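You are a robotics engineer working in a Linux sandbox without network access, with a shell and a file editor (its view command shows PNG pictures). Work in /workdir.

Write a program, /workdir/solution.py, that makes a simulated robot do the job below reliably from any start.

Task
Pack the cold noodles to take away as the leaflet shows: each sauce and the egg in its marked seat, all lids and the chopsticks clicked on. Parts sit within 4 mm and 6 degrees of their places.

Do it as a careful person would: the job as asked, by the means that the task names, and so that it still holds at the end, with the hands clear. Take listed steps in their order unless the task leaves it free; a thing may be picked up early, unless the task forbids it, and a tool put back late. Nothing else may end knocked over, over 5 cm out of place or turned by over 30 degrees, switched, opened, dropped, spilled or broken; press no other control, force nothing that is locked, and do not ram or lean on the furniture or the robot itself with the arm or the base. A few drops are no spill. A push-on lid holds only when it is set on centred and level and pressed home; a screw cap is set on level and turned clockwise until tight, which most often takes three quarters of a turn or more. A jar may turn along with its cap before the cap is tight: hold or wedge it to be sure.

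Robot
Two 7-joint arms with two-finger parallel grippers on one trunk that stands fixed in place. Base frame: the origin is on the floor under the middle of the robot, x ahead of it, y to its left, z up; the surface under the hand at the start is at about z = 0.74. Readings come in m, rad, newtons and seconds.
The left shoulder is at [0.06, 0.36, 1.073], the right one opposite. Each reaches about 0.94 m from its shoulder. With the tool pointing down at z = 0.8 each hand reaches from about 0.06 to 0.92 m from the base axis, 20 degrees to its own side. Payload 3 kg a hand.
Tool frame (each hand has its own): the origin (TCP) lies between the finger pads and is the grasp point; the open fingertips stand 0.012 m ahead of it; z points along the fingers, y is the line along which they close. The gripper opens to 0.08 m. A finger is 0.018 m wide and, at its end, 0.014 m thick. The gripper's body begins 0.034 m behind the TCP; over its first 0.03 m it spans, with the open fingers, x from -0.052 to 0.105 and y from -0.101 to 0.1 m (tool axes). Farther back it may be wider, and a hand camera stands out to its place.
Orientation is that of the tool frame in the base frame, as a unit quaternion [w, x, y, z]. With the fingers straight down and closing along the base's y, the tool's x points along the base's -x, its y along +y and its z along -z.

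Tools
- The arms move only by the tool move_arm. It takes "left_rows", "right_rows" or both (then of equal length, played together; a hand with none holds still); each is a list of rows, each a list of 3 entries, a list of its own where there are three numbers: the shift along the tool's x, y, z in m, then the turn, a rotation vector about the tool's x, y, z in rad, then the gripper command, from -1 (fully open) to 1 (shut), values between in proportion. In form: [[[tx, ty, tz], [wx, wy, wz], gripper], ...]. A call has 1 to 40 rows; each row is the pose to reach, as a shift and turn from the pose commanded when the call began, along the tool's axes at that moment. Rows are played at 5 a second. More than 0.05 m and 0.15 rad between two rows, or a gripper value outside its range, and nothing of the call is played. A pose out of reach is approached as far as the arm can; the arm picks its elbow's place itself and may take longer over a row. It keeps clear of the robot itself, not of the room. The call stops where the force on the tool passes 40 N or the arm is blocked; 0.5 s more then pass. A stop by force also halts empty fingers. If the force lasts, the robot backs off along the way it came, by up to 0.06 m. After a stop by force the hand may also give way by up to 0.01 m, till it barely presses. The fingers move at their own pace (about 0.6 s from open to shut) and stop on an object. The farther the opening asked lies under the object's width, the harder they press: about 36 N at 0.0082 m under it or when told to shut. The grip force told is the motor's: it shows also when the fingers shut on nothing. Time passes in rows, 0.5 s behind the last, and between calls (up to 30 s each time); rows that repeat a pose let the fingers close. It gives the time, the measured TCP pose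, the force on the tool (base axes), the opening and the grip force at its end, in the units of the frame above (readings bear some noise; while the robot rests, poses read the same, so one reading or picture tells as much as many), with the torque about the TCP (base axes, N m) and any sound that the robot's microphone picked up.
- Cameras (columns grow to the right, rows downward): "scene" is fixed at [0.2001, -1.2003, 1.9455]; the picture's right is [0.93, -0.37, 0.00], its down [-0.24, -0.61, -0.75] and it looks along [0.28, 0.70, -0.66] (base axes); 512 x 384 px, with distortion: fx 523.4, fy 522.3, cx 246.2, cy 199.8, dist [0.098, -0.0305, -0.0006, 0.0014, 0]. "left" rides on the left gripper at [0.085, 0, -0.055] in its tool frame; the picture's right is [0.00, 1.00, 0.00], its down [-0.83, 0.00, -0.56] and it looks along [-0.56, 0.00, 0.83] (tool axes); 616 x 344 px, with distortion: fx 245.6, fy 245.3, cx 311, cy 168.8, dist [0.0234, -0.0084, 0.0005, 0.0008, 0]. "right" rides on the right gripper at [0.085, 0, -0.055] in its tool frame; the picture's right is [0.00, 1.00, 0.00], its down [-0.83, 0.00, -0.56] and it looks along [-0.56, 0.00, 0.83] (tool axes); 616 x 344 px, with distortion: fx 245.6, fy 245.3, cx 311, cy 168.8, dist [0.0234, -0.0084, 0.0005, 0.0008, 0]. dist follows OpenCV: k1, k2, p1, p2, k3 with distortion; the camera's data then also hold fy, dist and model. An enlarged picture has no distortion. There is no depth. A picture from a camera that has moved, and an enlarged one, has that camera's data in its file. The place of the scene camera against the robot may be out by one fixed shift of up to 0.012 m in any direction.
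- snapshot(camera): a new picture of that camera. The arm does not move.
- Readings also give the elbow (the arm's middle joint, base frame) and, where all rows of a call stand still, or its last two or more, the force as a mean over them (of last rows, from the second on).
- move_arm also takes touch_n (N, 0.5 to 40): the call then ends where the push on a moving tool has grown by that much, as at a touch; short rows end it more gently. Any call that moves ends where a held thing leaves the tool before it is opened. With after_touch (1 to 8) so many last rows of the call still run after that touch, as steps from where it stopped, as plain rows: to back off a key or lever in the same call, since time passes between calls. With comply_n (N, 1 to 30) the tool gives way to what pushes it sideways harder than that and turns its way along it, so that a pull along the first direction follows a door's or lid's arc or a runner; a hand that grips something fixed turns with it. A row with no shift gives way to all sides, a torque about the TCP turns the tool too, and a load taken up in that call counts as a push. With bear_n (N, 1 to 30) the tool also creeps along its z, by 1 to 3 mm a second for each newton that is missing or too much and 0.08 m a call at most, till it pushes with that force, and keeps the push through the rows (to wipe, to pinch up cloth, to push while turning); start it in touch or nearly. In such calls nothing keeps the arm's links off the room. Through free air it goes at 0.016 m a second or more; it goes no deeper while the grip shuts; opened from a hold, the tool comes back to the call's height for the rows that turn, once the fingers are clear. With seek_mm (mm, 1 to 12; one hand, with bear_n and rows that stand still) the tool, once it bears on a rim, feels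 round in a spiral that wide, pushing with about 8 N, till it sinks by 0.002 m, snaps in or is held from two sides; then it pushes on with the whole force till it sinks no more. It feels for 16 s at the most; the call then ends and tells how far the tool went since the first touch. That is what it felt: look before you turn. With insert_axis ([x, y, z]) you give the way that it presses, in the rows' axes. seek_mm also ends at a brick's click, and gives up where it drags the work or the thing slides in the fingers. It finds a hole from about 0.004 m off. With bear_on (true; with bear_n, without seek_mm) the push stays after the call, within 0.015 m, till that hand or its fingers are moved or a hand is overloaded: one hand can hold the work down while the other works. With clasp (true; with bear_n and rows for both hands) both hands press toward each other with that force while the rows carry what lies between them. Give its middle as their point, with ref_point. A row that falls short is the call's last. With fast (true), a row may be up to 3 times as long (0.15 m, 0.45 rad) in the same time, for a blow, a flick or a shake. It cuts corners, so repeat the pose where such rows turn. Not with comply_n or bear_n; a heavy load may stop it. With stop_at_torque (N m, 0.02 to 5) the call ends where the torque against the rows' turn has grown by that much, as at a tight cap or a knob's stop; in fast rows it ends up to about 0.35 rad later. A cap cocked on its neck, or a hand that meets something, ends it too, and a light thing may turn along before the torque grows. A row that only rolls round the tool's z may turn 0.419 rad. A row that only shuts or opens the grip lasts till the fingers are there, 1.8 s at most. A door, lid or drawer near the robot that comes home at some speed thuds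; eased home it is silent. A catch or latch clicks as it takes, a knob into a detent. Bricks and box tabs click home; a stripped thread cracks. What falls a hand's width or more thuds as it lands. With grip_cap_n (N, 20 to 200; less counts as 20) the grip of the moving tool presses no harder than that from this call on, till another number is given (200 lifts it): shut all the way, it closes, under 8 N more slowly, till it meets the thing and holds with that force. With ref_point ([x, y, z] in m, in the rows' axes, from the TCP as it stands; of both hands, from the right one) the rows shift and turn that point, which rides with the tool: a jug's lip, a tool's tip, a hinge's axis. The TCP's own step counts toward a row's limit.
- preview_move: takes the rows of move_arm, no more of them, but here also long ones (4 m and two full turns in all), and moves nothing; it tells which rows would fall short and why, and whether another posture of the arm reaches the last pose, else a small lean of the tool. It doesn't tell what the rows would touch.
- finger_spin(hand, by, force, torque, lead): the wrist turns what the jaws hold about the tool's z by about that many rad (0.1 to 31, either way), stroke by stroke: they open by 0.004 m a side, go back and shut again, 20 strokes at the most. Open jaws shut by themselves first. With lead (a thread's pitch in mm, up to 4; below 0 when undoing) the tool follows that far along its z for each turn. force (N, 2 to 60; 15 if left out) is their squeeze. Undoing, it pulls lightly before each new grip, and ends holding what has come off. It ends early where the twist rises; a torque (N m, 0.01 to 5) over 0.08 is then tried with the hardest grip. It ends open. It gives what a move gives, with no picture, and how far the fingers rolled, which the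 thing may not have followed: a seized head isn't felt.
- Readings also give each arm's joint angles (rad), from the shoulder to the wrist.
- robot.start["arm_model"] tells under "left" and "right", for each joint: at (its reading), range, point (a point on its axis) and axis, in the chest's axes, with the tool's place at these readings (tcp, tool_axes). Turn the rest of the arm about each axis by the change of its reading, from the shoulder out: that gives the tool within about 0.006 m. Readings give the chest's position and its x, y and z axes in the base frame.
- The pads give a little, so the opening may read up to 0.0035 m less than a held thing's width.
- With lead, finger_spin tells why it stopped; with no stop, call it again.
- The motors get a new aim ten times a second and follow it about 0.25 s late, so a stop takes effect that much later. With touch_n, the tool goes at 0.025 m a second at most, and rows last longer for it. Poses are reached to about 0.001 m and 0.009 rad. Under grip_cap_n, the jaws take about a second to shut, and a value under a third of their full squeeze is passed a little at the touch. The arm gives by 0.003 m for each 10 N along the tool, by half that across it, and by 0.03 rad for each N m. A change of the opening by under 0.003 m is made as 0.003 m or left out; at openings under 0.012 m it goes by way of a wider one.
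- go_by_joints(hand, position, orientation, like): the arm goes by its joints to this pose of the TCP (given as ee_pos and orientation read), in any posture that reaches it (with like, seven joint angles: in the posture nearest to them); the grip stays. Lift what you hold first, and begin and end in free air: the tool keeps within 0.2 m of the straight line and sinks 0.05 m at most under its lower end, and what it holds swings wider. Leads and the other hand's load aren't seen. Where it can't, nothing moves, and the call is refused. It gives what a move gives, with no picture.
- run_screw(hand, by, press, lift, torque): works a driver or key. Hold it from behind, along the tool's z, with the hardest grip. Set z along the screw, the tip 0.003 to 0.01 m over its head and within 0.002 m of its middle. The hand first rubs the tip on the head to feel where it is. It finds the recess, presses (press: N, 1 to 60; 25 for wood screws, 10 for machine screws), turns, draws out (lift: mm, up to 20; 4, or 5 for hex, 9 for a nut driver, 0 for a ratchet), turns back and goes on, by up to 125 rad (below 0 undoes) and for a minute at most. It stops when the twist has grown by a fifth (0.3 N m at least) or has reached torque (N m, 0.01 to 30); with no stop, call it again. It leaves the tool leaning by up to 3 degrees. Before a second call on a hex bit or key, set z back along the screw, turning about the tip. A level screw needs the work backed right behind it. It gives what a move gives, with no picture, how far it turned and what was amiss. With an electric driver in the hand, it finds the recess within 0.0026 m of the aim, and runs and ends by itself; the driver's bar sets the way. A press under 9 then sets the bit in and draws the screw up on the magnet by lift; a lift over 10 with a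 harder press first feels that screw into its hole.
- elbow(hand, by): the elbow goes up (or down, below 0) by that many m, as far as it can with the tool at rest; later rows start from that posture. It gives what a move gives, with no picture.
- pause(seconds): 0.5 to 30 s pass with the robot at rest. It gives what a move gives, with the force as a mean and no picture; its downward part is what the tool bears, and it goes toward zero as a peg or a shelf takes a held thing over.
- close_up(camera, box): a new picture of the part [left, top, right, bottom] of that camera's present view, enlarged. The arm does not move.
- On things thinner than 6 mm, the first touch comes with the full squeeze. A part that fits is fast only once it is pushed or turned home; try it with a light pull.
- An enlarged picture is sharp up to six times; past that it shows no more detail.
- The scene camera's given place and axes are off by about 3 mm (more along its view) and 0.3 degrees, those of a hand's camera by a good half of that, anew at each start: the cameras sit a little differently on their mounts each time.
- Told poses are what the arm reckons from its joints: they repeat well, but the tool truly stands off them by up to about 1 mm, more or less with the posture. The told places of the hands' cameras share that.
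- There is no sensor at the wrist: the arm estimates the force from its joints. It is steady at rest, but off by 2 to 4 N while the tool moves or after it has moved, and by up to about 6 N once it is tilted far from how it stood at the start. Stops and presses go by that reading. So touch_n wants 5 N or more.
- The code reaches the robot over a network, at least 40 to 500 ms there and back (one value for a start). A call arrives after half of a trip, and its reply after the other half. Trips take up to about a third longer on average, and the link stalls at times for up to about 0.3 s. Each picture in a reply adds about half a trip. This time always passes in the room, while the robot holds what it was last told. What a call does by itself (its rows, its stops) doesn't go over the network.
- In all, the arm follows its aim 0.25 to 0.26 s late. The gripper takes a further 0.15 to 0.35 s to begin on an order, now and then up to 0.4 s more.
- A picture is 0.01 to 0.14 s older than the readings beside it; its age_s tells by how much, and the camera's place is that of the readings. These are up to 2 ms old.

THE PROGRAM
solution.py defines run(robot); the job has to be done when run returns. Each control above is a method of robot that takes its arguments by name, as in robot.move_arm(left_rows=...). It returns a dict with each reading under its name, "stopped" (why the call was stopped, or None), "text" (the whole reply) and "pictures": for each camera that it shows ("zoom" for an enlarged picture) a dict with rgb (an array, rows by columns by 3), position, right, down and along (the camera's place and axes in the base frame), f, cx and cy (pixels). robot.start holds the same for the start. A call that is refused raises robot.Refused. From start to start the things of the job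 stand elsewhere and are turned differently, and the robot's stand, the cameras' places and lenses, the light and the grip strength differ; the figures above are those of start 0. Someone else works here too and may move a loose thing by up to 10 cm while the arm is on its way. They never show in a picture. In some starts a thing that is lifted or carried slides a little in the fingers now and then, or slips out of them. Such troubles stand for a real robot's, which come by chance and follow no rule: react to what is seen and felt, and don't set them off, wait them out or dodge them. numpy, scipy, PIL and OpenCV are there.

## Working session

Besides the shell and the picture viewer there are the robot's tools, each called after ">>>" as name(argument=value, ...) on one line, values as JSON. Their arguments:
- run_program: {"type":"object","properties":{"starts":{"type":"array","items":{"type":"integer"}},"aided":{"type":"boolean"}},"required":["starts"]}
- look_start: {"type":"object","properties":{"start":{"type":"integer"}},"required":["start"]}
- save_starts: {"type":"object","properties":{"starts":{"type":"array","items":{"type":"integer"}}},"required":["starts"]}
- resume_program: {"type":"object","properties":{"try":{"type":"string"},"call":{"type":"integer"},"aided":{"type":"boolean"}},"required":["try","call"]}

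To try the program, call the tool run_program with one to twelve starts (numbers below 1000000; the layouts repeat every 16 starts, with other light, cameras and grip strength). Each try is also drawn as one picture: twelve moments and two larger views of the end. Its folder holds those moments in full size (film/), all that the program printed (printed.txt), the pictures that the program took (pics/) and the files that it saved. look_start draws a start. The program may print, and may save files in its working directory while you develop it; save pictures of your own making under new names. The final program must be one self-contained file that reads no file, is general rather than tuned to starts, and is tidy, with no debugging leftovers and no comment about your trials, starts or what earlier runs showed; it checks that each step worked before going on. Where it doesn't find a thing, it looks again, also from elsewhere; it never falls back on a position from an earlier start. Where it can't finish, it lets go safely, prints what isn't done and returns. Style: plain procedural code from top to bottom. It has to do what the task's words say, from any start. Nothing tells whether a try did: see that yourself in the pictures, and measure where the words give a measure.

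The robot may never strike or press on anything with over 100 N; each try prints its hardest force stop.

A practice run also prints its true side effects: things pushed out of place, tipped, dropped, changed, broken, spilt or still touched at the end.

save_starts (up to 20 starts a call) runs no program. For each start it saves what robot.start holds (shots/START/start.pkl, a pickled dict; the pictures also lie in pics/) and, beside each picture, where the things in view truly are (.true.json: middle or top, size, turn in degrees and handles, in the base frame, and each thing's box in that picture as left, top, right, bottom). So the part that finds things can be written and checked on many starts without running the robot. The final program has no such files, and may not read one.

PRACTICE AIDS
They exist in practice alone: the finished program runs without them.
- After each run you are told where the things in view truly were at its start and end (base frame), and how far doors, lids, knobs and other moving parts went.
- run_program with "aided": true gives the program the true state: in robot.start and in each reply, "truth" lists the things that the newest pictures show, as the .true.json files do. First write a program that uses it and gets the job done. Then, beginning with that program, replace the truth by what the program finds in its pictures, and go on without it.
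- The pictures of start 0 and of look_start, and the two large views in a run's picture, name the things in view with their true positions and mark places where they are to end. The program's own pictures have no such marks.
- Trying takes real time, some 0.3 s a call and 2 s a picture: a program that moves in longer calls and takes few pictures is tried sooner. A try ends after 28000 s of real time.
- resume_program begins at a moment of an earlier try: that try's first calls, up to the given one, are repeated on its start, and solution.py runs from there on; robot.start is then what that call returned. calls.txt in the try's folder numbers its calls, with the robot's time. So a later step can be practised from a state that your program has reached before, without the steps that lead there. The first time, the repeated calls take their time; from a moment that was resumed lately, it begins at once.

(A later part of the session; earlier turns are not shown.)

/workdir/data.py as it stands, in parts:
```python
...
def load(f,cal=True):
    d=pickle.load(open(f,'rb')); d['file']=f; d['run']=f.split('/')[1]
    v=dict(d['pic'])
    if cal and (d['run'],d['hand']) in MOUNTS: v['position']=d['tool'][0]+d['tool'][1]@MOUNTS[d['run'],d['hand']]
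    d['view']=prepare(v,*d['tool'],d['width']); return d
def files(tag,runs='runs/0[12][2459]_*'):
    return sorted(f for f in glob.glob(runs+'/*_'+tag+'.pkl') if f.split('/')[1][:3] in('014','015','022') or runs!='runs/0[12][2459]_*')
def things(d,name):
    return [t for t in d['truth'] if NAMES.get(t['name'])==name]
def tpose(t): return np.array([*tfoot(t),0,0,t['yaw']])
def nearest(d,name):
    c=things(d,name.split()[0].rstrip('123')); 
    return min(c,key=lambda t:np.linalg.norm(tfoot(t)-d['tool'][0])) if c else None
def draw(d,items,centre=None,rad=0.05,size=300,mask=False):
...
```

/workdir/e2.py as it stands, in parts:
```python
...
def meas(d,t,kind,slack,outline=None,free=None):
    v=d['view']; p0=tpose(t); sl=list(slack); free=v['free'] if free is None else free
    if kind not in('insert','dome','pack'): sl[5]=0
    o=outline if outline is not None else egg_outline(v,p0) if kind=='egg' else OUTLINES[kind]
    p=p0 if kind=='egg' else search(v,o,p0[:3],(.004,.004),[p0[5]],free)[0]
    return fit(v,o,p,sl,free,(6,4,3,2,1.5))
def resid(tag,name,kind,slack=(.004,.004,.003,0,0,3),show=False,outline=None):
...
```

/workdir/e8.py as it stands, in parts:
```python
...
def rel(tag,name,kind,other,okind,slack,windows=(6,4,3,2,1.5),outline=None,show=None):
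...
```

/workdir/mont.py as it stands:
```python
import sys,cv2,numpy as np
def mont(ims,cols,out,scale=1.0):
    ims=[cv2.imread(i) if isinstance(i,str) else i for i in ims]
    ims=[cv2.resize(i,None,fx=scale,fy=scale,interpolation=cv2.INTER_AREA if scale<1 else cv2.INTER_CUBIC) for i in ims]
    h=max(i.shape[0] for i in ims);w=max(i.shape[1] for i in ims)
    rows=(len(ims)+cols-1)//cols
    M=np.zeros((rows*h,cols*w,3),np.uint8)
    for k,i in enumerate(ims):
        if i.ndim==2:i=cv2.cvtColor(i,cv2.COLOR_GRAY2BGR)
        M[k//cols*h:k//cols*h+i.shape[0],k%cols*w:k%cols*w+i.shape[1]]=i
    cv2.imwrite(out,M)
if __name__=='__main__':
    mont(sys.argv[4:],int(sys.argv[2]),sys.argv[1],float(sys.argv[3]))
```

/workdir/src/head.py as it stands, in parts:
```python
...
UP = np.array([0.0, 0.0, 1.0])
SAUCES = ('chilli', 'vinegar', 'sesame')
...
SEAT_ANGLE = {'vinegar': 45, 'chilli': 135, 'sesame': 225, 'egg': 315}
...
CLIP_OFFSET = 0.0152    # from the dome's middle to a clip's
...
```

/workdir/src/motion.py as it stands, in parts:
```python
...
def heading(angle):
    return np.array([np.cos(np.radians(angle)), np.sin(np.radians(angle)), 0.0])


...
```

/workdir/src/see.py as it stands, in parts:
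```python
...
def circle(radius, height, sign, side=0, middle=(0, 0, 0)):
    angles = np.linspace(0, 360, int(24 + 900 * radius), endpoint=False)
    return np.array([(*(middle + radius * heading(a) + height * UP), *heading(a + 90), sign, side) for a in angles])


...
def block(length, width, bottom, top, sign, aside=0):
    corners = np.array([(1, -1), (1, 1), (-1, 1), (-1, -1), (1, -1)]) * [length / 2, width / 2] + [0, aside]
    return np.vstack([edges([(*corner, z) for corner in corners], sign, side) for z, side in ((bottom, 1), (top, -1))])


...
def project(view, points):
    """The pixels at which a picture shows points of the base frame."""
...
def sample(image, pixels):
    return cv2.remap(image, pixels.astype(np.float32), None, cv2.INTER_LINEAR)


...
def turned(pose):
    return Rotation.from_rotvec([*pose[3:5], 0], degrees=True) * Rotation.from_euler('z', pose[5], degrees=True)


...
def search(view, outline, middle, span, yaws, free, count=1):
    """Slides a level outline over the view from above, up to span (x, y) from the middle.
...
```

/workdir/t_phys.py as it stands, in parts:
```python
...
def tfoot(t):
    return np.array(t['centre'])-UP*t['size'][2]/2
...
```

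View /workdir/v/a.png

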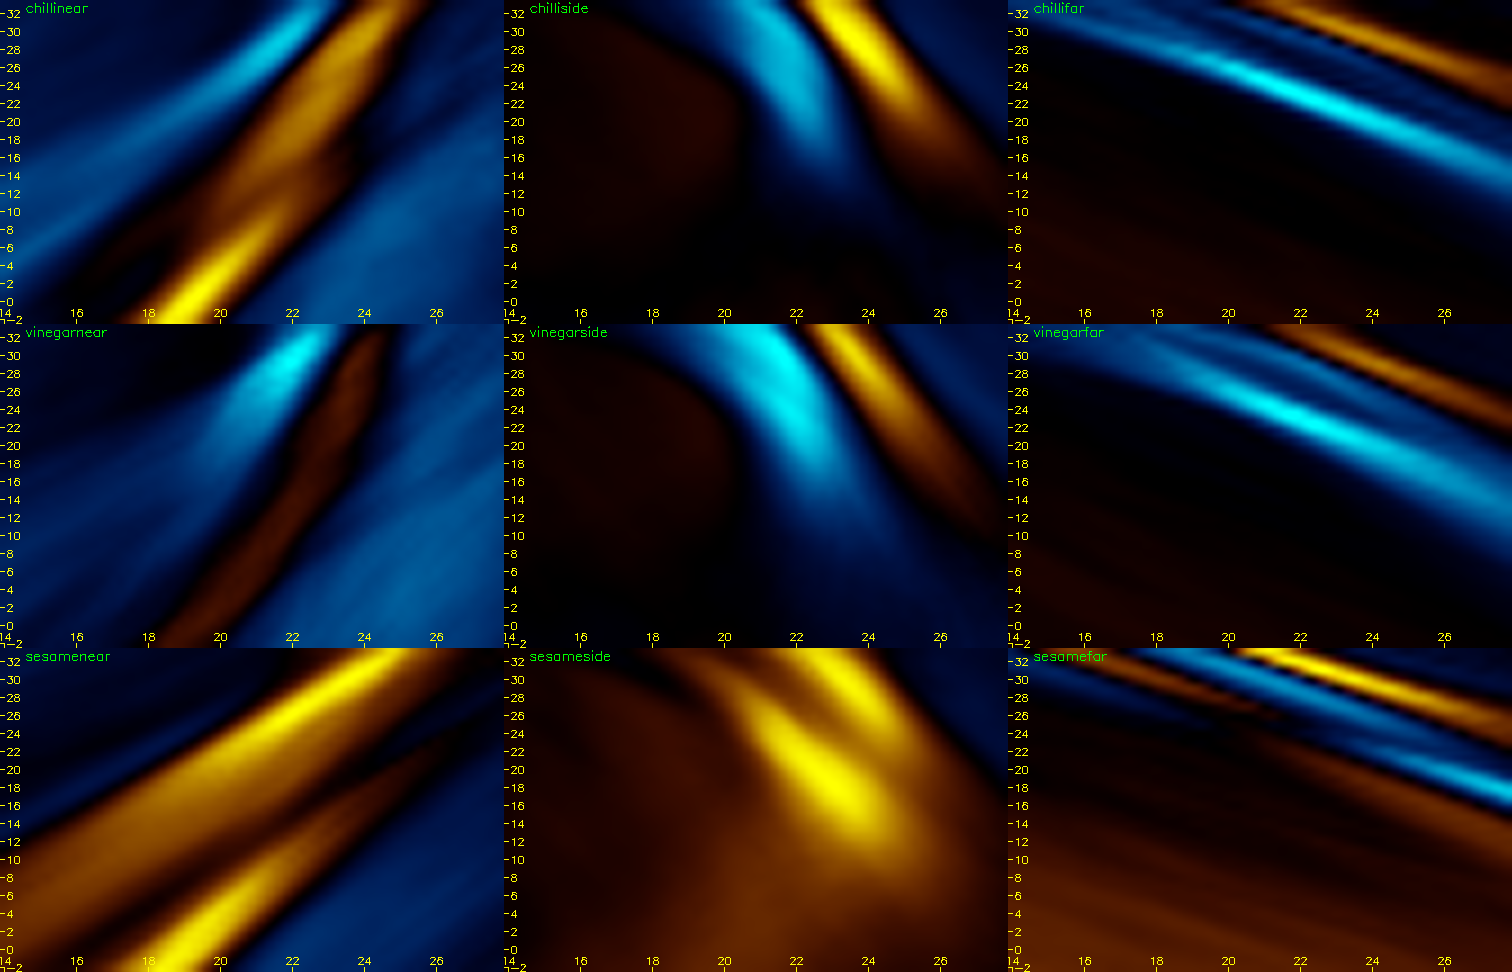

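View /workdir/v/b.png

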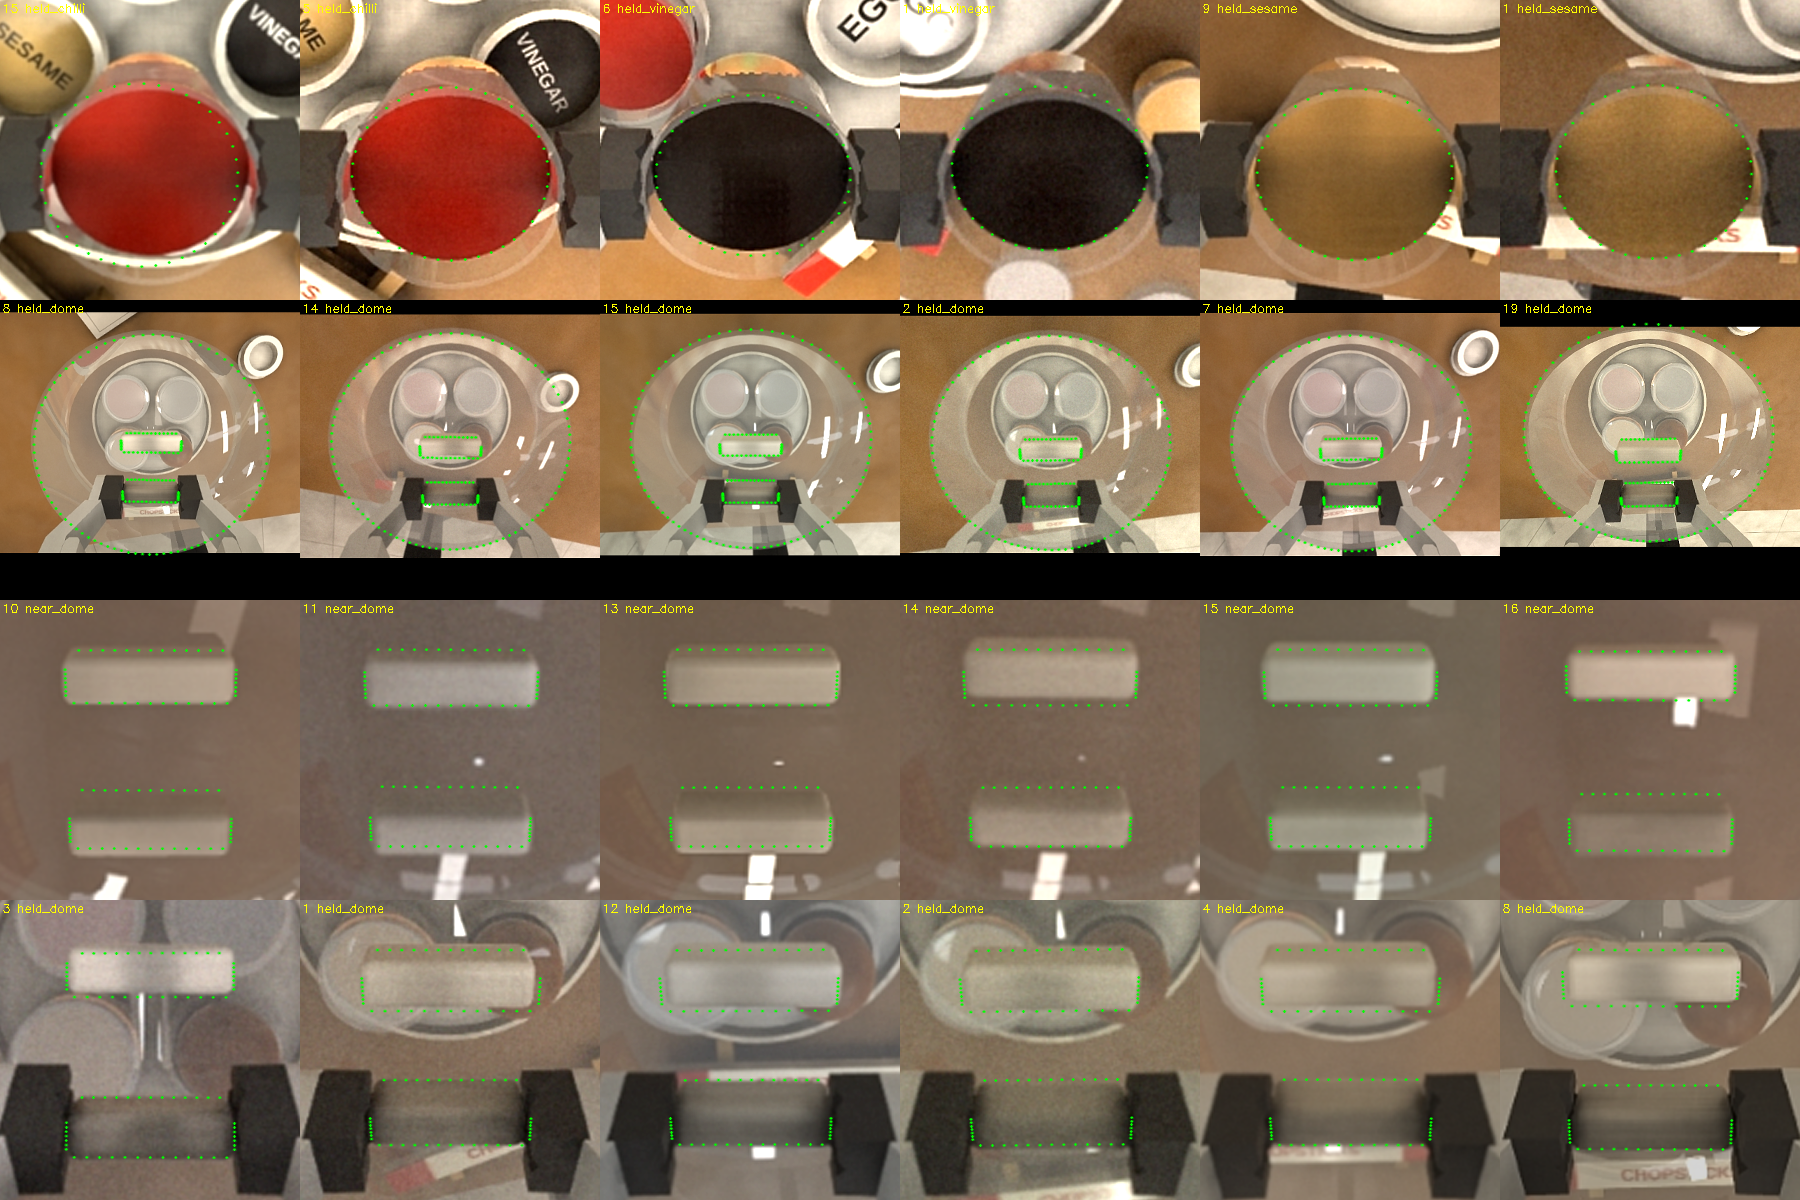

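```bash
cd /workdir && cat > m3.py <<'E'
from e8 import *
np.random.seed(1)
A=np.vstack([circle(.0213,.0235,0,-1),circle(.0216,.029,0,1),circle(.0236,.0295,1,0),circle(.019,0,1,1)])
B=np.vstack([circle(.0213,.0235,0,-1),circle(.0216,.029,0,1),circle(.0236,.0295,1,-1)])
C=np.vstack([circle(.0214,.0235,0,-1),circle(.0216,.028,0,1)])
for O in (A,B,C):
    OUTLINES['cup']=O
    for s in SAUCES: rel('held_'+s,s,'cup','bowl','bowl',(.003,.003,.002,0,0,0))
    for s in SAUCES: resid('near_'+s,s,'cup',(.003,.003,.001,0,0,0))
    for k,s in enumerate(SAUCES): resid('held_lid%d'%(k+1),s,'cup',(.003,.003,.001,0,0,0))
    print()
for lo,hi,w,sk in((.068,.0695,.0076,1),(.069,.070,.0076,1),(.069,.070,.0076,0),(.067,.070,.007,0)):
    OUTLINES['dome']=np.vstack([circle(0.072, 0.0555, 1)]+[circle(0.080, 0.006, 1, 1)]*sk + [block(0.0318, w, lo,hi, 1, side * CLIP_OFFSET) for side in (-1, 1)])
    rel('held_dome','dome','dome','bowl','bowl',(.003,.003,.002,0,0,2))
    for t in('near_dome','prepress_dome','held_pack'): resid(t,'dome','dome')
    print()
E
python m3.py
```

```text
held_chilli  n=17 mean [0.14 0.13 0.57 0.   0.   0.61 0.93] sd [0.64 0.35 0.52 0.   0.   0.11 0.07] max [1.6 0.9 1.1] qmin [0.38 0.84]
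held_vinegar n=17 mean [0.01 0.06 0.6  0.   0.   0.53 0.93] sd [0.63 0.51 0.57 0.   0.   0.1  0.05] max [1.4 0.9 1.6] qmin [0.33 0.81]
held_sesame  n=18 mean [ 0.1  -0.11  0.62  0.    0.    0.69  0.98] sd [0.6  0.56 0.33 0.   0.   0.08 0.04] max [1.3 1.  1.5] qmin [0.51 0.83]
near_chilli    chilli   n=10 mean [-0.22  0.03  0.12  0.    0.    0.78] sd [0.47 0.32 0.27 0.   0.   0.13] qmin 0.53
near_vinegar   vinegar  n=10 mean [0.09 0.11 0.07 0.   0.   0.73] sd [0.52 0.47 0.22 0.   0.   0.07] qmin 0.59
near_sesame    sesame   n=10 mean [-0.14  0.    0.06  0.    0.    0.7 ] sd [0.61 0.55 0.16 0.   0.   0.06] qmin 0.63
held_lid1      chilli   n=17 mean [-0.18 -0.19  0.18  0.    0.    0.45] sd [0.75 0.67 0.11 0.   0.   0.09] qmin 0.25
held_lid2      vinegar  n=17 mean [-0.54  0.22  0.17  0.    0.    0.47] sd [0.63 0.86 0.13 0.   0.   0.12] qmin 0.25
held_lid3      sesame   n=16 mean [-0.12 -0.65  0.06  0.    0.    0.37] sd [0.7  0.52 0.1  0.   0.   0.05] qmin 0.26

held_chilli  n=17 mean [-0.03  0.01  0.72  0.    0.    0.69  0.93] sd [0.7  0.54 0.6  0.   0.   0.14 0.07] max [1.5 1.5 1.7] qmin [0.35 0.84]
held_vinegar n=17 mean [-0.18  0.05  0.92  0.    0.    0.69  0.93] sd [0.59 0.49 0.64 0.   0.   0.09 0.05] max [1.4 0.9 2.3] qmin [0.5  0.81]
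held_sesame  n=18 mean [-0.41 -0.09  0.84  0.    0.    0.53  0.98] sd [1.18 0.68 0.91 0.   0.   0.19 0.04] max [2.7 1.6 2.5] qmin [0.1  0.83]
near_chilli    chilli   n=10 mean [-0.24  0.04  0.15  0.    0.    0.79] sd [0.56 0.3  0.15 0.   0.   0.13] qmin 0.51
near_vinegar   vinegar  n=10 mean [0.06 0.12 0.1  0.   0.   0.79] sd [0.51 0.46 0.16 0.   0.   0.11] qmin 0.57
near_sesame    sesame   n=10 mean [-0.07 -0.02  0.02  0.    0.    0.63] sd [0.63 0.54 0.05 0.   0.   0.03] qmin 0.58
held_lid1      chilli   n=17 mean [-0.18 -0.19  0.18  0.    0.    0.45] sd [0.75 0.67 0.11 0.   0.   0.09] qmin 0.25
held_lid2      vinegar  n=17 mean [-0.54  0.22  0.17  0.    0.    0.47] sd [0.63 0.86 0.13 0.   0.   0.12] qmin 0.25
held_lid3      sesame   n=16 mean [-0.12 -0.65  0.06  0.    0.    0.37] sd [0.7  0.52 0.1  0.   0.   0.05] qmin 0.26

held_chilli  n=17 mean [0.4  0.03 0.48 0.   0.   0.81 0.93] sd [0.81 0.36 0.92 0.   0.   0.16 0.07] max [1.7 0.8 3.3] qmin [0.41 0.84]
held_vinegar n=17 mean [0.22 0.08 0.6  0.   0.   0.89 0.93] sd [0.76 0.52 0.73 0.   0.   0.07 0.05] max [2.2 1.  1.6] qmin [0.76 0.81]
held_sesame  n=18 mean [-0.78 -0.07  1.44  0.    0.    0.65  0.98] sd [1.25 0.57 0.91 0.   0.   0.15 0.04] max [2.6 1.  2.8] qmin [0.32 0.83]
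near_chilli    chilli   n=10 mean [-0.04  0.03  0.21  0.    0.    0.81] sd [0.58 0.34 0.1  0.   0.   0.15] qmin 0.52
near_vinegar   vinegar  n=10 mean [0.32 0.11 0.2  0.   0.   0.79] sd [0.46 0.47 0.11 0.   0.   0.14] qmin 0.49
near_sesame    sesame   n=10 mean [0.19 0.   0.14 0.   0.   0.57] sd [0.58 0.63 0.03 0.   0.   0.05] qmin 0.47
held_lid1      chilli   n=17 mean [-0.42  0.03  0.38  0.    0.    0.79] sd [0.58 0.63 0.13 0.   0.   0.18] qmin 0.40
held_lid2      vinegar  n=17 mean [-0.54  0.08  0.31  0.    0.    0.82] sd [0.59 0.47 0.11 0.   0.   0.14] qmin 0.42
held_lid3      sesame   n=16 mean [ 0.02 -0.47  0.12  0.    0.    0.51] sd [0.56 0.52 0.09 0.   0.   0.1 ] qmin 0.37

held_dome    n=15 mean [-0.1   0.05 -0.05  0.    0.09  0.49  0.91] sd [1.2  0.65 0.76 0.   0.51 0.1  0.05] max [2.3 1.6 1.4] qmin [0.29 0.77]
near_dome      dome     n=9 mean [-0.63  0.    1.06  0.   -0.13  0.69] sd [0.62 0.51 0.42 0.   0.42 0.05] qmin 0.63
prepress_dome  dome     n=14 mean [-0.24  0.04  0.63  0.   -0.01  0.5 ] sd [0.56 0.91 0.29 0.   0.38 0.06] qmin 0.40
held_pack      dome     n=10 mean [-0.41 -0.49  0.03  0.   -0.16  0.43] sd [0.68 0.78 0.69 0.   0.51 0.07] qmin 0.32

held_dome    n=15 mean [-0.21  0.03 -0.1   0.    0.06  0.44  0.91] sd [0.82 0.62 0.98 0.   0.47 0.07 0.05] max [1.7 1.1 2.9] qmin [0.28 0.77]
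near_dome      dome     n=9 mean [-0.62  0.02  1.06  0.   -0.09  0.67] sd [0.57 0.5  0.47 0.   0.53 0.03] qmin 0.62
prepress_dome  dome     n=14 mean [-0.39  0.09  0.5   0.    0.18  0.53] sd [0.48 0.94 0.36 0.   0.52 0.06] qmin 0.41
held_pack      dome     n=10 mean [-0.33 -0.33  0.19  0.   -0.23  0.46] sd [0.72 0.74 0.74 0.   0.48 0.07] qmin 0.36

held_dome    n=15 mean [-0.36 -0.12  0.24  0.    0.11  0.44  0.91] sd [0.84 0.46 0.6  0.   0.35 0.09 0.05] max [1.9 0.8 1.4] qmin [0.28 0.77]
near_dome      dome     n=9 mean [-0.62  0.02  1.06  0.   -0.09  0.67] sd [0.57 0.5  0.47 0.   0.53 0.03] qmin 0.62
prepress_dome  dome     n=14 mean [-0.51  0.04  0.76  0.    0.06  0.56] sd [0.67 1.   0.35 0.   0.39 0.08] qmin 0.40
held_pack      dome     n=10 mean [-0.33 -0.33  0.19  0.   -0.23  0.46] sd [0.72 0.74 0.74 0.   0.48 0.07] qmin 0.36

held_dome    n=15 mean [-0.1  -0.06 -0.    0.    0.27  0.46  0.91] sd [0.84 0.51 0.71 0.   0.39 0.1  0.05] max [2.3 1.1 1.7] qmin [0.2  0.77]
near_dome      dome     n=9 mean [-0.62  0.01  1.07  0.   -0.12  0.68] sd [0.62 0.51 0.4  0.   0.49 0.06] qmin 0.61
prepress_dome  dome     n=14 mean [ 0.59  0.11 -0.16  0.   -0.    0.5 ] sd [1.53 0.9  0.89 0.   0.47 0.09] qmin 0.34
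held_pack      dome     n=10 mean [-0.4  -0.38 -0.37  0.    0.1   0.43] sd [0.78 0.93 0.66 0.   0.48 0.07] qmin 0.32
```

```bash
cd /workdir && cat > m3.py <<'E'
from e8 import *
np.random.seed(1)
for O in (np.vstack([circle(0.072, 0.0565, 1),circle(0.080, 0.006, 1, 0),circle(.0738,.006,-1)] + [block(0.0318, .0076, .069,.07, 1, side * CLIP_OFFSET) for side in (-1, 1)]),
   np.vstack([circle(0.072, 0.0565, 1),circle(0.080, 0.006, 1, 0)] + [block(0.0318, .0076, .069,.07, 1, side * CLIP_OFFSET) for side in (-1, 1)])):
  for sl in ((.003,.003,.002,0,0,2),(.003,.003,.002,2,2,2)):
    E=[]
    for f in files('held_dome'):
        d=load(f); t=nearest(d,'dome'); v=d['view']; p0=tpose(t)
        p=search(v,O,p0[:3]+np.random.randn(3)*[.001,.001,.0007],(.006,.006),[p0[5]],v['free'])[0]
        p,q=fit(v,O,p,sl,v['free'],(6,4,3,2,1.5)); u=nearest(d,'bowl'); r,q2=meas(d,u,'bowl',(.004,.004,.001,0,0,3))
        e=p[:3]+turned(p).apply(UP*.035)-t['centre']-(r-tpose(u))[:3]; y=d['arm']['yaw']
        E.append([e@heading(y)*1000,e@heading(y+90)*1000,e[2]*1000,np.hypot(*p[3:5]),t['tilt'],q])
    E=np.array(E); print(E.mean(0).round(2),E.std(0).round(2),np.abs(E).max(0).round(1))
print(E.round(1))
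ims=[]
for tag in('near_egg','held_egg','put_egg'):
  for f in files(tag)[-6:]:
    d=load(f); t=nearest(d,'egg'); ims.append(draw(d,[('egg',tpose(t),(0,255,0))],np.array(t['centre']),.04))
for f in files('survey0')[-6:]:
    d=load(f); t=nearest(d,'egg'); ims.append(draw(d,[('egg',tpose(t),(0,255,0))],np.array(t['centre']),.05))
mont(ims,6,'v/b.png')
E
python m3.py
```

```text
[-0.21  0.02 -0.26  0.    0.12  0.37] [0.7  0.43 0.42 0.   0.48 0.07] [1.2 0.7 1.2 0.  2.  0.5]
[-0.35 -0.09 -0.24  1.04  0.12  0.51] [0.52 0.46 0.36 0.38 0.48 0.06] [1.2 0.8 1.  2.1 2.  0.6]
[-0.51  0.03 -0.27  0.    0.12  0.4 ] [0.56 0.54 0.48 0.   0.48 0.09] [1.2 1.1 1.2 0.  2.  0.6]
[-0.4   0.02 -0.32  0.85  0.12  0.48] [0.5  0.55 0.41 0.29 0.48 0.08] [1.2 0.8 1.4 1.4 2.  0.6]
[[-0.6  0.4 -0.4  0.5  0.   0.5]
 [-0.   0.2 -0.8  1.1  0.   0.4]
 [-0.7  0.5 -0.2  1.2  0.   0.5]
 [-0.8 -0.5  0.3  0.9  0.   0.4]
 [-0.3 -0.8 -0.6  0.6  0.   0.4]
 [ 0.5 -0.6 -0.3  0.5  0.   0.6]
 [-0.6  0.8 -0.2  1.4  2.   0.6]
 [ 0.1 -0.8 -0.4  1.   0.   0.4]
 [ 0.3  0.8 -1.4  1.3  0.   0.4]
 [-0.1  0.3  0.1  0.9  0.   0.4]
 [-1.   0.2 -0.3  1.1  0.   0.6]
 [-0.7  0.3 -0.4  0.7  0.   0.6]
 [-0.8 -0.4 -0.6  0.7  0.   0.4]
 [ 0.2 -0.7 -0.1  0.6  0.   0.4]
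 [-1.2 -0.   0.3  0.6  0.   0.5]
 [-0.7  0.4 -0.1  0.4  0.   0.5]]
```

View /workdir/v/b.png

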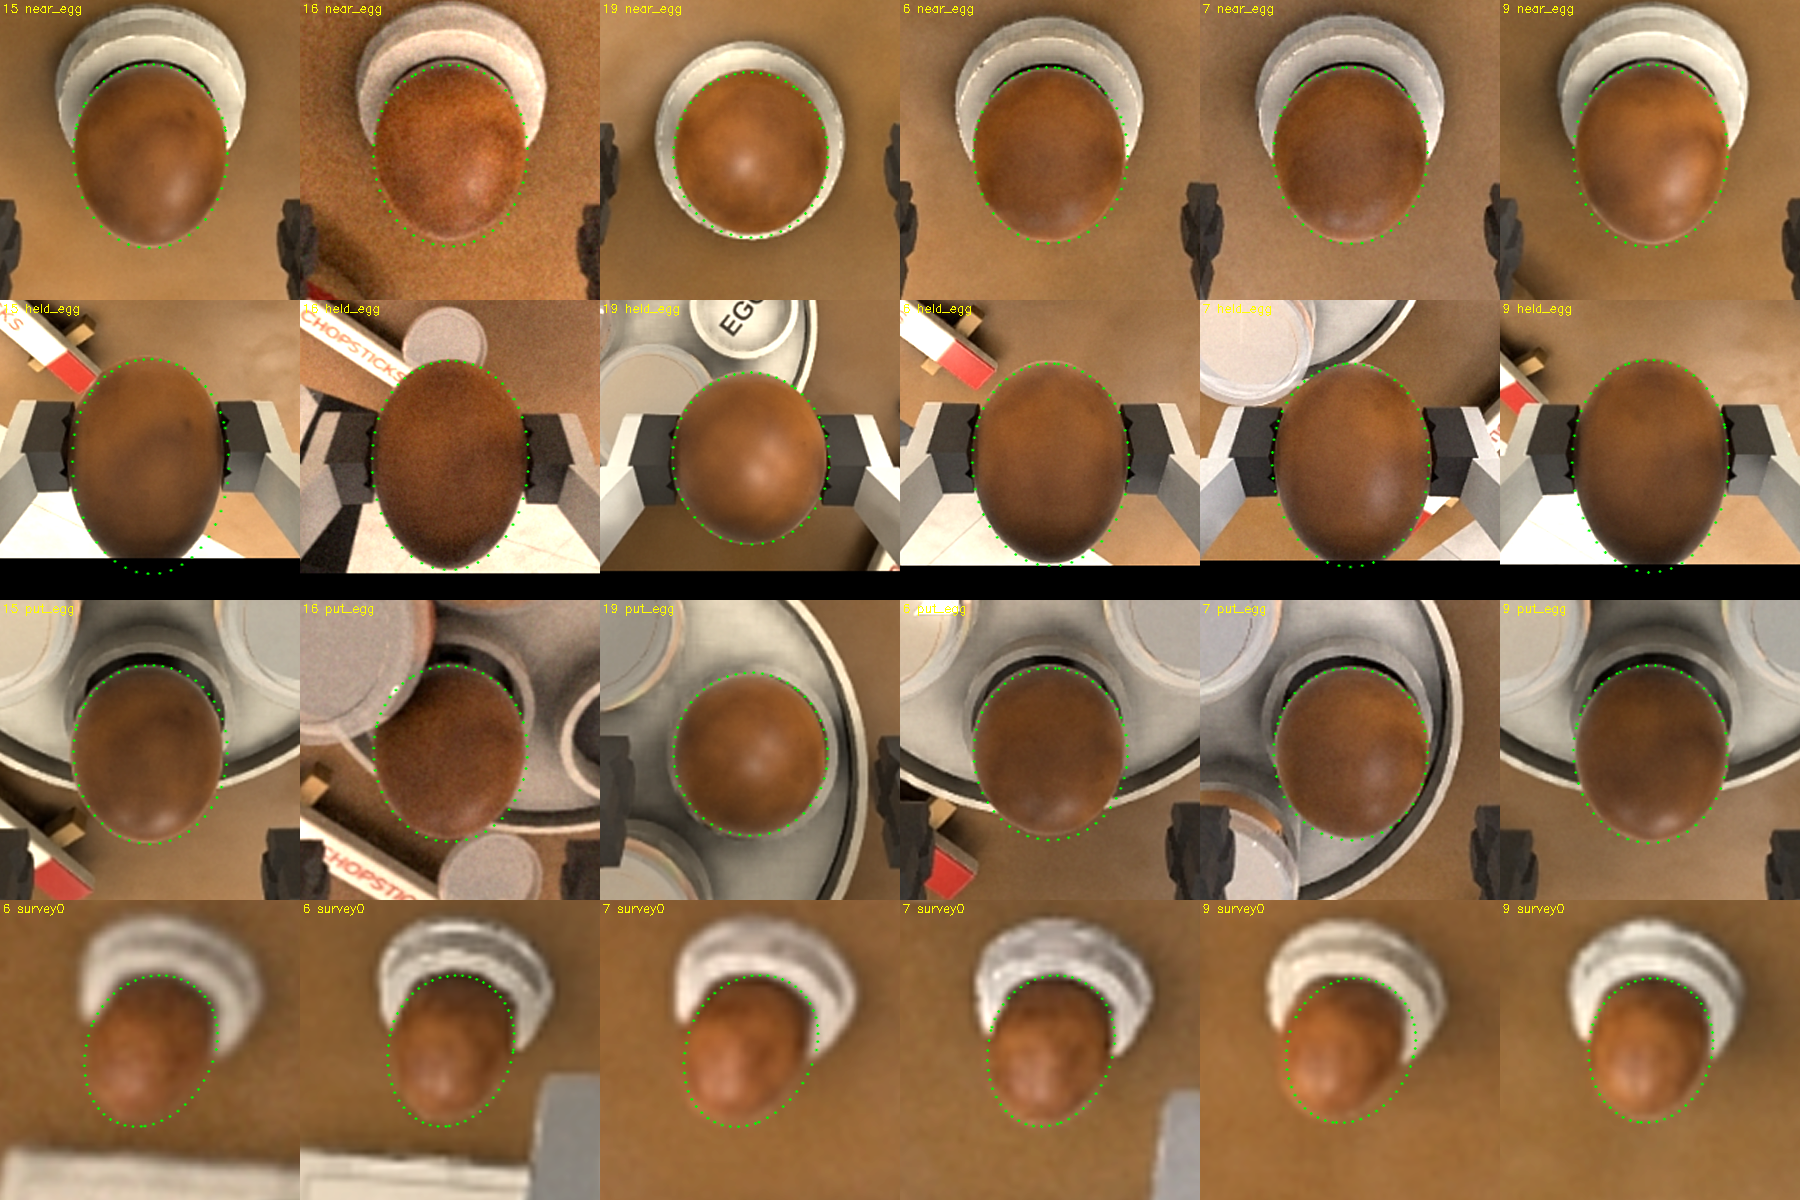

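```bash
cd /workdir && cat > m3.py <<'E'
from e8 import *
def col(v,c,r):
    P=np.array([c+k*r*heading(a) for a in range(0,360,30) for k in(.3,.6,1)]); px=project(v,P)
    ok=sample(v['free'],px[:,None])[:,0]>.99
    if ok.mean()<.6: return None
    return np.median(sample(v['image'],px[:,None])[:,0][ok],0)
S={}
for tag in('survey0','survey1','hover_*','held_chilli'):
  for f in files(tag):
    d=load(f); v=d['view']; items=[]
    for n,z,r in(('chilli',.024,.016),('vinegar',.024,.016),('sesame',.024,.016),('lid',.007,.018),('egg',.03,.012),('dome',.056,.055),('bowl',.04,.03)):
        for t in things(d,n):
            if tfoot(t)[2]<.75 and t['tilt']<5 and (n!='bowl' or 'surv' in tag): items.append((n,tfoot(t)+z*UP,r))
    for t in things(d,'insert'):
        if tfoot(t)[2]<.75 or tag=='held_chilli':
            for k,a in SEAT_ANGLE.items(): items.append(('seat '+k,tfoot(t)+.004*UP+.042*heading(t['yaw']+a),.011))
    tab=[c for c in (col(v,np.array([x,y,.74]),.03) for x in(.6,.7,.8,.9) for y in(-.4,-.2,0,.15,.4)) if c is not None]
    med=np.median(v['image'][v['free']>.5],0)
    for n,c,r in items:
        c=col(v,c,r)
        if c is not None: S.setdefault((n,tag),[]).append([*np.log((c[[0,2]]+3)/(c[1]+3)),np.log(c[1]/med[1]+.01),c[1]])
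    S.setdefault(('median',tag),[]).append([*np.log((med[[0,2]]+3)/(med[1]+3)),0,med[1]])
for k in sorted(S):
    a=np.array(S[k]); print('%-14s %-12s %3d'%(*k,len(a)),' | '.join('%5.2f %5.2f %5.2f'%tuple(np.percentile(a[:,i],[0,50,100])) for i in range(3)),'| %3d %3d'%(a[:,3].min(),a[:,3].max()))
E
python m3.py
```

```text
bowl           survey0       34  0.28  0.36  0.43 | -0.68 -0.63 -0.48 |  0.15  0.25  0.36 |  80 129
bowl           survey1       34  0.28  0.35  0.43 | -0.69 -0.60 -0.46 |  0.21  0.31  0.46 |  80 143
chilli         hover_*       19  0.93  1.41  1.51 | -0.62 -0.49 -0.10 | -1.09 -0.99 -0.28 |  20  60
chilli         survey0       34  1.14  1.19  1.30 | -0.38 -0.31 -0.17 | -0.63 -0.53 -0.44 |  32  62
chilli         survey1       33  0.28  1.02  1.35 | -0.38 -0.20 -0.07 | -0.74 -0.40  0.63 |  30 161
dome           hover_*       17  0.10  0.16  0.20 | -0.22 -0.18 -0.10 |  0.20  0.25  0.29 |  74 110
dome           survey0       34  0.07  0.15  0.22 | -0.21 -0.17 -0.02 |  0.05  0.19  0.30 |  71 121
dome           survey1       17  0.12  0.18  0.22 | -0.23 -0.20 -0.11 |  0.18  0.21  0.24 |  79 127
egg            held_chilli   14  0.47  0.50  0.58 | -0.72 -0.65 -0.54 | -0.47 -0.31 -0.19 |  39  64
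egg            hover_*       54  0.42  0.48  0.56 | -0.71 -0.56 -0.46 | -0.63 -0.17  0.06 |  38  91
egg            survey0       32  0.43  0.50  0.56 | -0.68 -0.60 -0.47 | -0.27 -0.12 -0.05 |  50  94
egg            survey1       34  0.42  0.49  0.57 | -0.75 -0.59 -0.38 | -0.46 -0.12  0.03 |  49  99
lid            held_chilli    2  0.05  0.07  0.10 | -0.10 -0.09 -0.07 |  0.45  0.45  0.45 | 120 126
lid            hover_*      128 -0.00  0.08  0.16 | -0.14 -0.09  0.04 |  0.37  0.54  1.40 |  95 252
lid            survey0      102  0.02  0.09  0.16 | -0.14 -0.10  0.04 |  0.44  0.49  0.55 |  99 169
lid            survey1       59  0.02  0.09  0.16 | -0.14 -0.10  0.04 |  0.30  0.51  0.72 | 104 193
median         held_chilli   17  0.28  0.32  0.42 | -0.56 -0.49 -0.38 |  0.00  0.00  0.00 |  57  97
median         hover_*      178  0.24  0.33  0.43 | -0.60 -0.50 -0.24 |  0.00  0.00  0.00 |  51 104
median         survey0       34  0.25  0.32  0.41 | -0.58 -0.52 -0.38 |  0.00  0.00  0.00 |  61 102
median         survey1       34  0.27  0.34  0.42 | -0.58 -0.50 -0.36 |  0.00  0.00  0.00 |  62 107
seat chilli    held_chilli   17  0.21  0.38  0.99 | -0.23 -0.11  0.02 | -0.54  0.13  0.52 |  35 164
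seat chilli    hover_*       21  0.22  0.34  1.22 | -0.30 -0.10  0.02 | -0.79  0.44  0.59 |  28 158
seat chilli    survey0       34  0.56  0.71  0.87 | -0.31 -0.18 -0.02 | -0.32 -0.08  0.08 |  47 106
seat chilli    survey1       17  0.42  0.69  0.80 | -0.22 -0.15 -0.05 | -0.47 -0.29 -0.03 |  39  77
seat egg       held_chilli   12  0.04  1.32  1.46 | -0.55 -0.37 -0.07 | -1.76 -1.35  0.45 |   9 121
seat egg       hover_*       20  0.03  0.08  0.11 | -0.15 -0.11 -0.03 |  0.31  0.57  0.65 |  87 147
seat egg       survey0       34  0.00  0.07  0.16 | -0.13 -0.10  0.04 |  0.39  0.56  0.69 | 102 172
seat egg       survey1       17  0.01  0.07  0.15 | -0.14 -0.10  0.04 |  0.23  0.57  0.72 |  85 164
seat sesame    held_chilli   17  0.17  0.24  0.63 | -0.58 -0.48 -0.04 | -0.41 -0.00  0.73 |  50 149
seat sesame    hover_*       21  0.20  0.26  0.29 | -0.61 -0.54 -0.49 |  0.06  0.21  0.29 |  71 110
seat sesame    survey0       33  0.15  0.24  0.31 | -0.61 -0.54 -0.40 |  0.26  0.41  0.52 |  94 154
seat sesame    survey1       17  0.19  0.25  0.28 | -0.57 -0.50 -0.41 |  0.10  0.15  0.20 |  74 117
seat vinegar   held_chilli   17  0.07  0.14  0.21 | -0.17 -0.12  0.07 | -1.03 -0.81 -0.61 |  25  40
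seat vinegar   hover_*       21  0.06  0.13  0.20 | -0.19 -0.12 -0.03 | -1.04 -0.71  0.43 |  22  99
seat vinegar   survey0       34  0.07  0.14  0.23 | -0.21 -0.12  0.03 | -0.77 -0.42 -0.23 |  29  69
seat vinegar   survey1       26  0.02  0.10  0.19 | -0.17 -0.09  0.00 | -0.68 -0.35  0.20 |  33 112
sesame         held_chilli    5  0.11  0.17  0.22 | -0.40 -0.24 -0.20 |  0.69  0.89  0.98 | 161 207
sesame         hover_*       25  0.25  0.31  0.37 | -0.69 -0.63 -0.51 |  0.34  0.43  0.76 |  85 165
sesame         survey0       34  0.23  0.28  0.34 | -0.65 -0.59 -0.45 |  0.46  0.54  0.66 | 104 178
sesame         survey1       34  0.07  0.24  0.34 | -0.63 -0.47 -0.13 |  0.54  0.69  1.12 | 118 235
vinegar        hover_*       29  0.05  0.26  0.40 | -0.33 -0.21 -0.02 | -1.50 -1.22  0.21 |  14  99
vinegar        survey0       34  0.14  0.20  0.29 | -0.22 -0.17 -0.01 | -0.72 -0.63 -0.55 |  30  55
vinegar        survey1       17  0.15  0.22  0.31 | -0.22 -0.15 -0.02 | -1.00 -0.93 -0.71 |  23  42
```

```bash
cd /workdir && ls start0/pics shots/0 shots/0/pics; cat shots/0/pics/000_scene.true.json | head -c 2500; echo; tail -40 runs/022_start6/printed.txt | cut -c1-400
cat > m3.py <<'E'
from data import *
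ims=[]
for f in files('survey0')[::2][:16]:
    d=load(f); t=nearest(d,'bowl'); v=d['view']; c=tfoot(t)
    A=np.arange(-180,180,.5); Z=np.arange(.06,0,-.0007)
    P=np.array([[c+(0.058+.016*z/.062)*heading(t['yaw']+a)+z*UP for a in A] for z in Z])
    ims.append(sample(v['image'],project(v,P))[:,:,::-1].astype(np.uint8))
for f in files('hover_dome')[:4]+files('hover_chilli')[:4]+files('hover_pack')[:4]+files('hover_egg')[:4]:
    d=load(f); t=nearest(d,'bowl'); v=d['view']
    if t is None: continue
    c=tfoot(t)
    P=np.array([[c+(0.058+.016*z/.062)*heading(t['yaw']+a)+z*UP for a in A] for z in Z])
    ims.append(sample(v['image'],project(v,P))[:,:,::-1].astype(np.uint8))
mont(ims,2,'v/a.png')
E
python m3.py
```

```text
shots/0:
pics
start.pkl

shots/0/pics:
000_left.json
000_left.png
000_left.true.json
000_right.json
000_right.png
000_right.true.json
000_scene.json
000_scene.png
000_scene.true.json

start0/pics:
000_left.json
000_left.png
000_right.json
000_right.png
000_scene.json
000_scene.png
{"time_s": 0.0, "things": [{"name": "takeaway bowl", "centre": [0.752, 0.051, 0.771], "size": [0.152, 0.152, 0.062], "yaw": -103.0, "tilt": 0, "foot_top_z": [0.74, 0.802], "box": [251, 174, 282, 213]}, {"name": "sauce insert", "centre": [0.695, 0.259, 0.748], "size": [0.144, 0.144, 0.016], "yaw": -88.0, "tilt": 0, "foot_top_z": [0.74, 0.756], "box": [203, 164, 221, 182]}, {"name": "chilli oil cup", "centre": [0.787, -0.208, 0.755], "size": [0.047, 0.047, 0.03], "yaw": -102.0, "tilt": 0, "foot_top_z": [0.74, 0.77], "box": [294, 237, 309, 253]}, {"name": "vinegar cup", "centre": [0.694, -0.293, 0.755], "size": [0.047, 0.047, 0.03], "yaw": -62.0, "tilt": 0, "foot_top_z": [0.74, 0.77], "box": [278, 264, 293, 281]}, {"name": "sesame paste cup", "centre": [0.729, -0.102, 0.755],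 "size": [0.047, 0.047, 0.03], "yaw": -100.0, "tilt": 0, "foot_top_z": [0.74, 0.77], "box": [264, 220, 278, 235]}, {"name": "tea egg", "centre": [0.804, -0.086, 0.771], "size": [0.041, 0.041, 0.054], "yaw": -90.0, "tilt": 0, "foot_top_z": [0.744, 0.798], "box": [283, 209, 296, 224]}, {"name": "cup lid", "centre": [0.595, -0.081, 0.744], "size": [0.052, 0.052, 0.009], "yaw": -89.0, "tilt": 0, "foot_top_z": [0.74, 0.749], "box": [221, 231, 238, 243]}, {"name": "cup lid", "centre": [0.59, -0.163, 0.744], "size": [0.052, 0.052, 0.009], "yaw": -81.0, "tilt": 0, "foot_top_z": [0.74, 0.749], "box": [229, 248, 246, 262]}, {"name": "cup lid", "centre": [0.611, -0.277, 0.744], "size": [0.052, 0.052, 0.009], "yaw": -118.0, "tilt": 0, "foot_top_z": [0.74, 0.749], "box": [250, 272, 267, 287]}, {"name": "dome lid", "centre": [0.872, 0.302, 0.775], "size": [0.161, 0.161, 0.07], "yaw": -85.0, "tilt": 0, "foot_top_z": [0.74, 0.81], "box": [249, 131, 283, 166]}, {"name": "chopstick pack", "centre": [0.593, 0.057, 0.757], "size": [0.19, 0.02, 0.01], "yaw": -105.0, "tilt": 0, "foot_top_z": [0.752, 0.762], "box": [210, 189, 220, 228]}, {"name": "chopstick rest", "centre": [0.592, 0.052, 0.746], "size": [0.13, 0.05, 0.012], "yaw": -105.0, "tilt": 0, "foot_top_z": [0.74, 0.752], "box": [207, 197, 224, 226]}, {"name": "egg stand", "centre": [0.804, -0.086, 0.747], "size": [0.06, 0.06, 0.015], "yaw": -90.0, "tilt": 0, "foot_top_z": [0.74, 0.755], "box": [280, 215, 298, 229]}]}
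```

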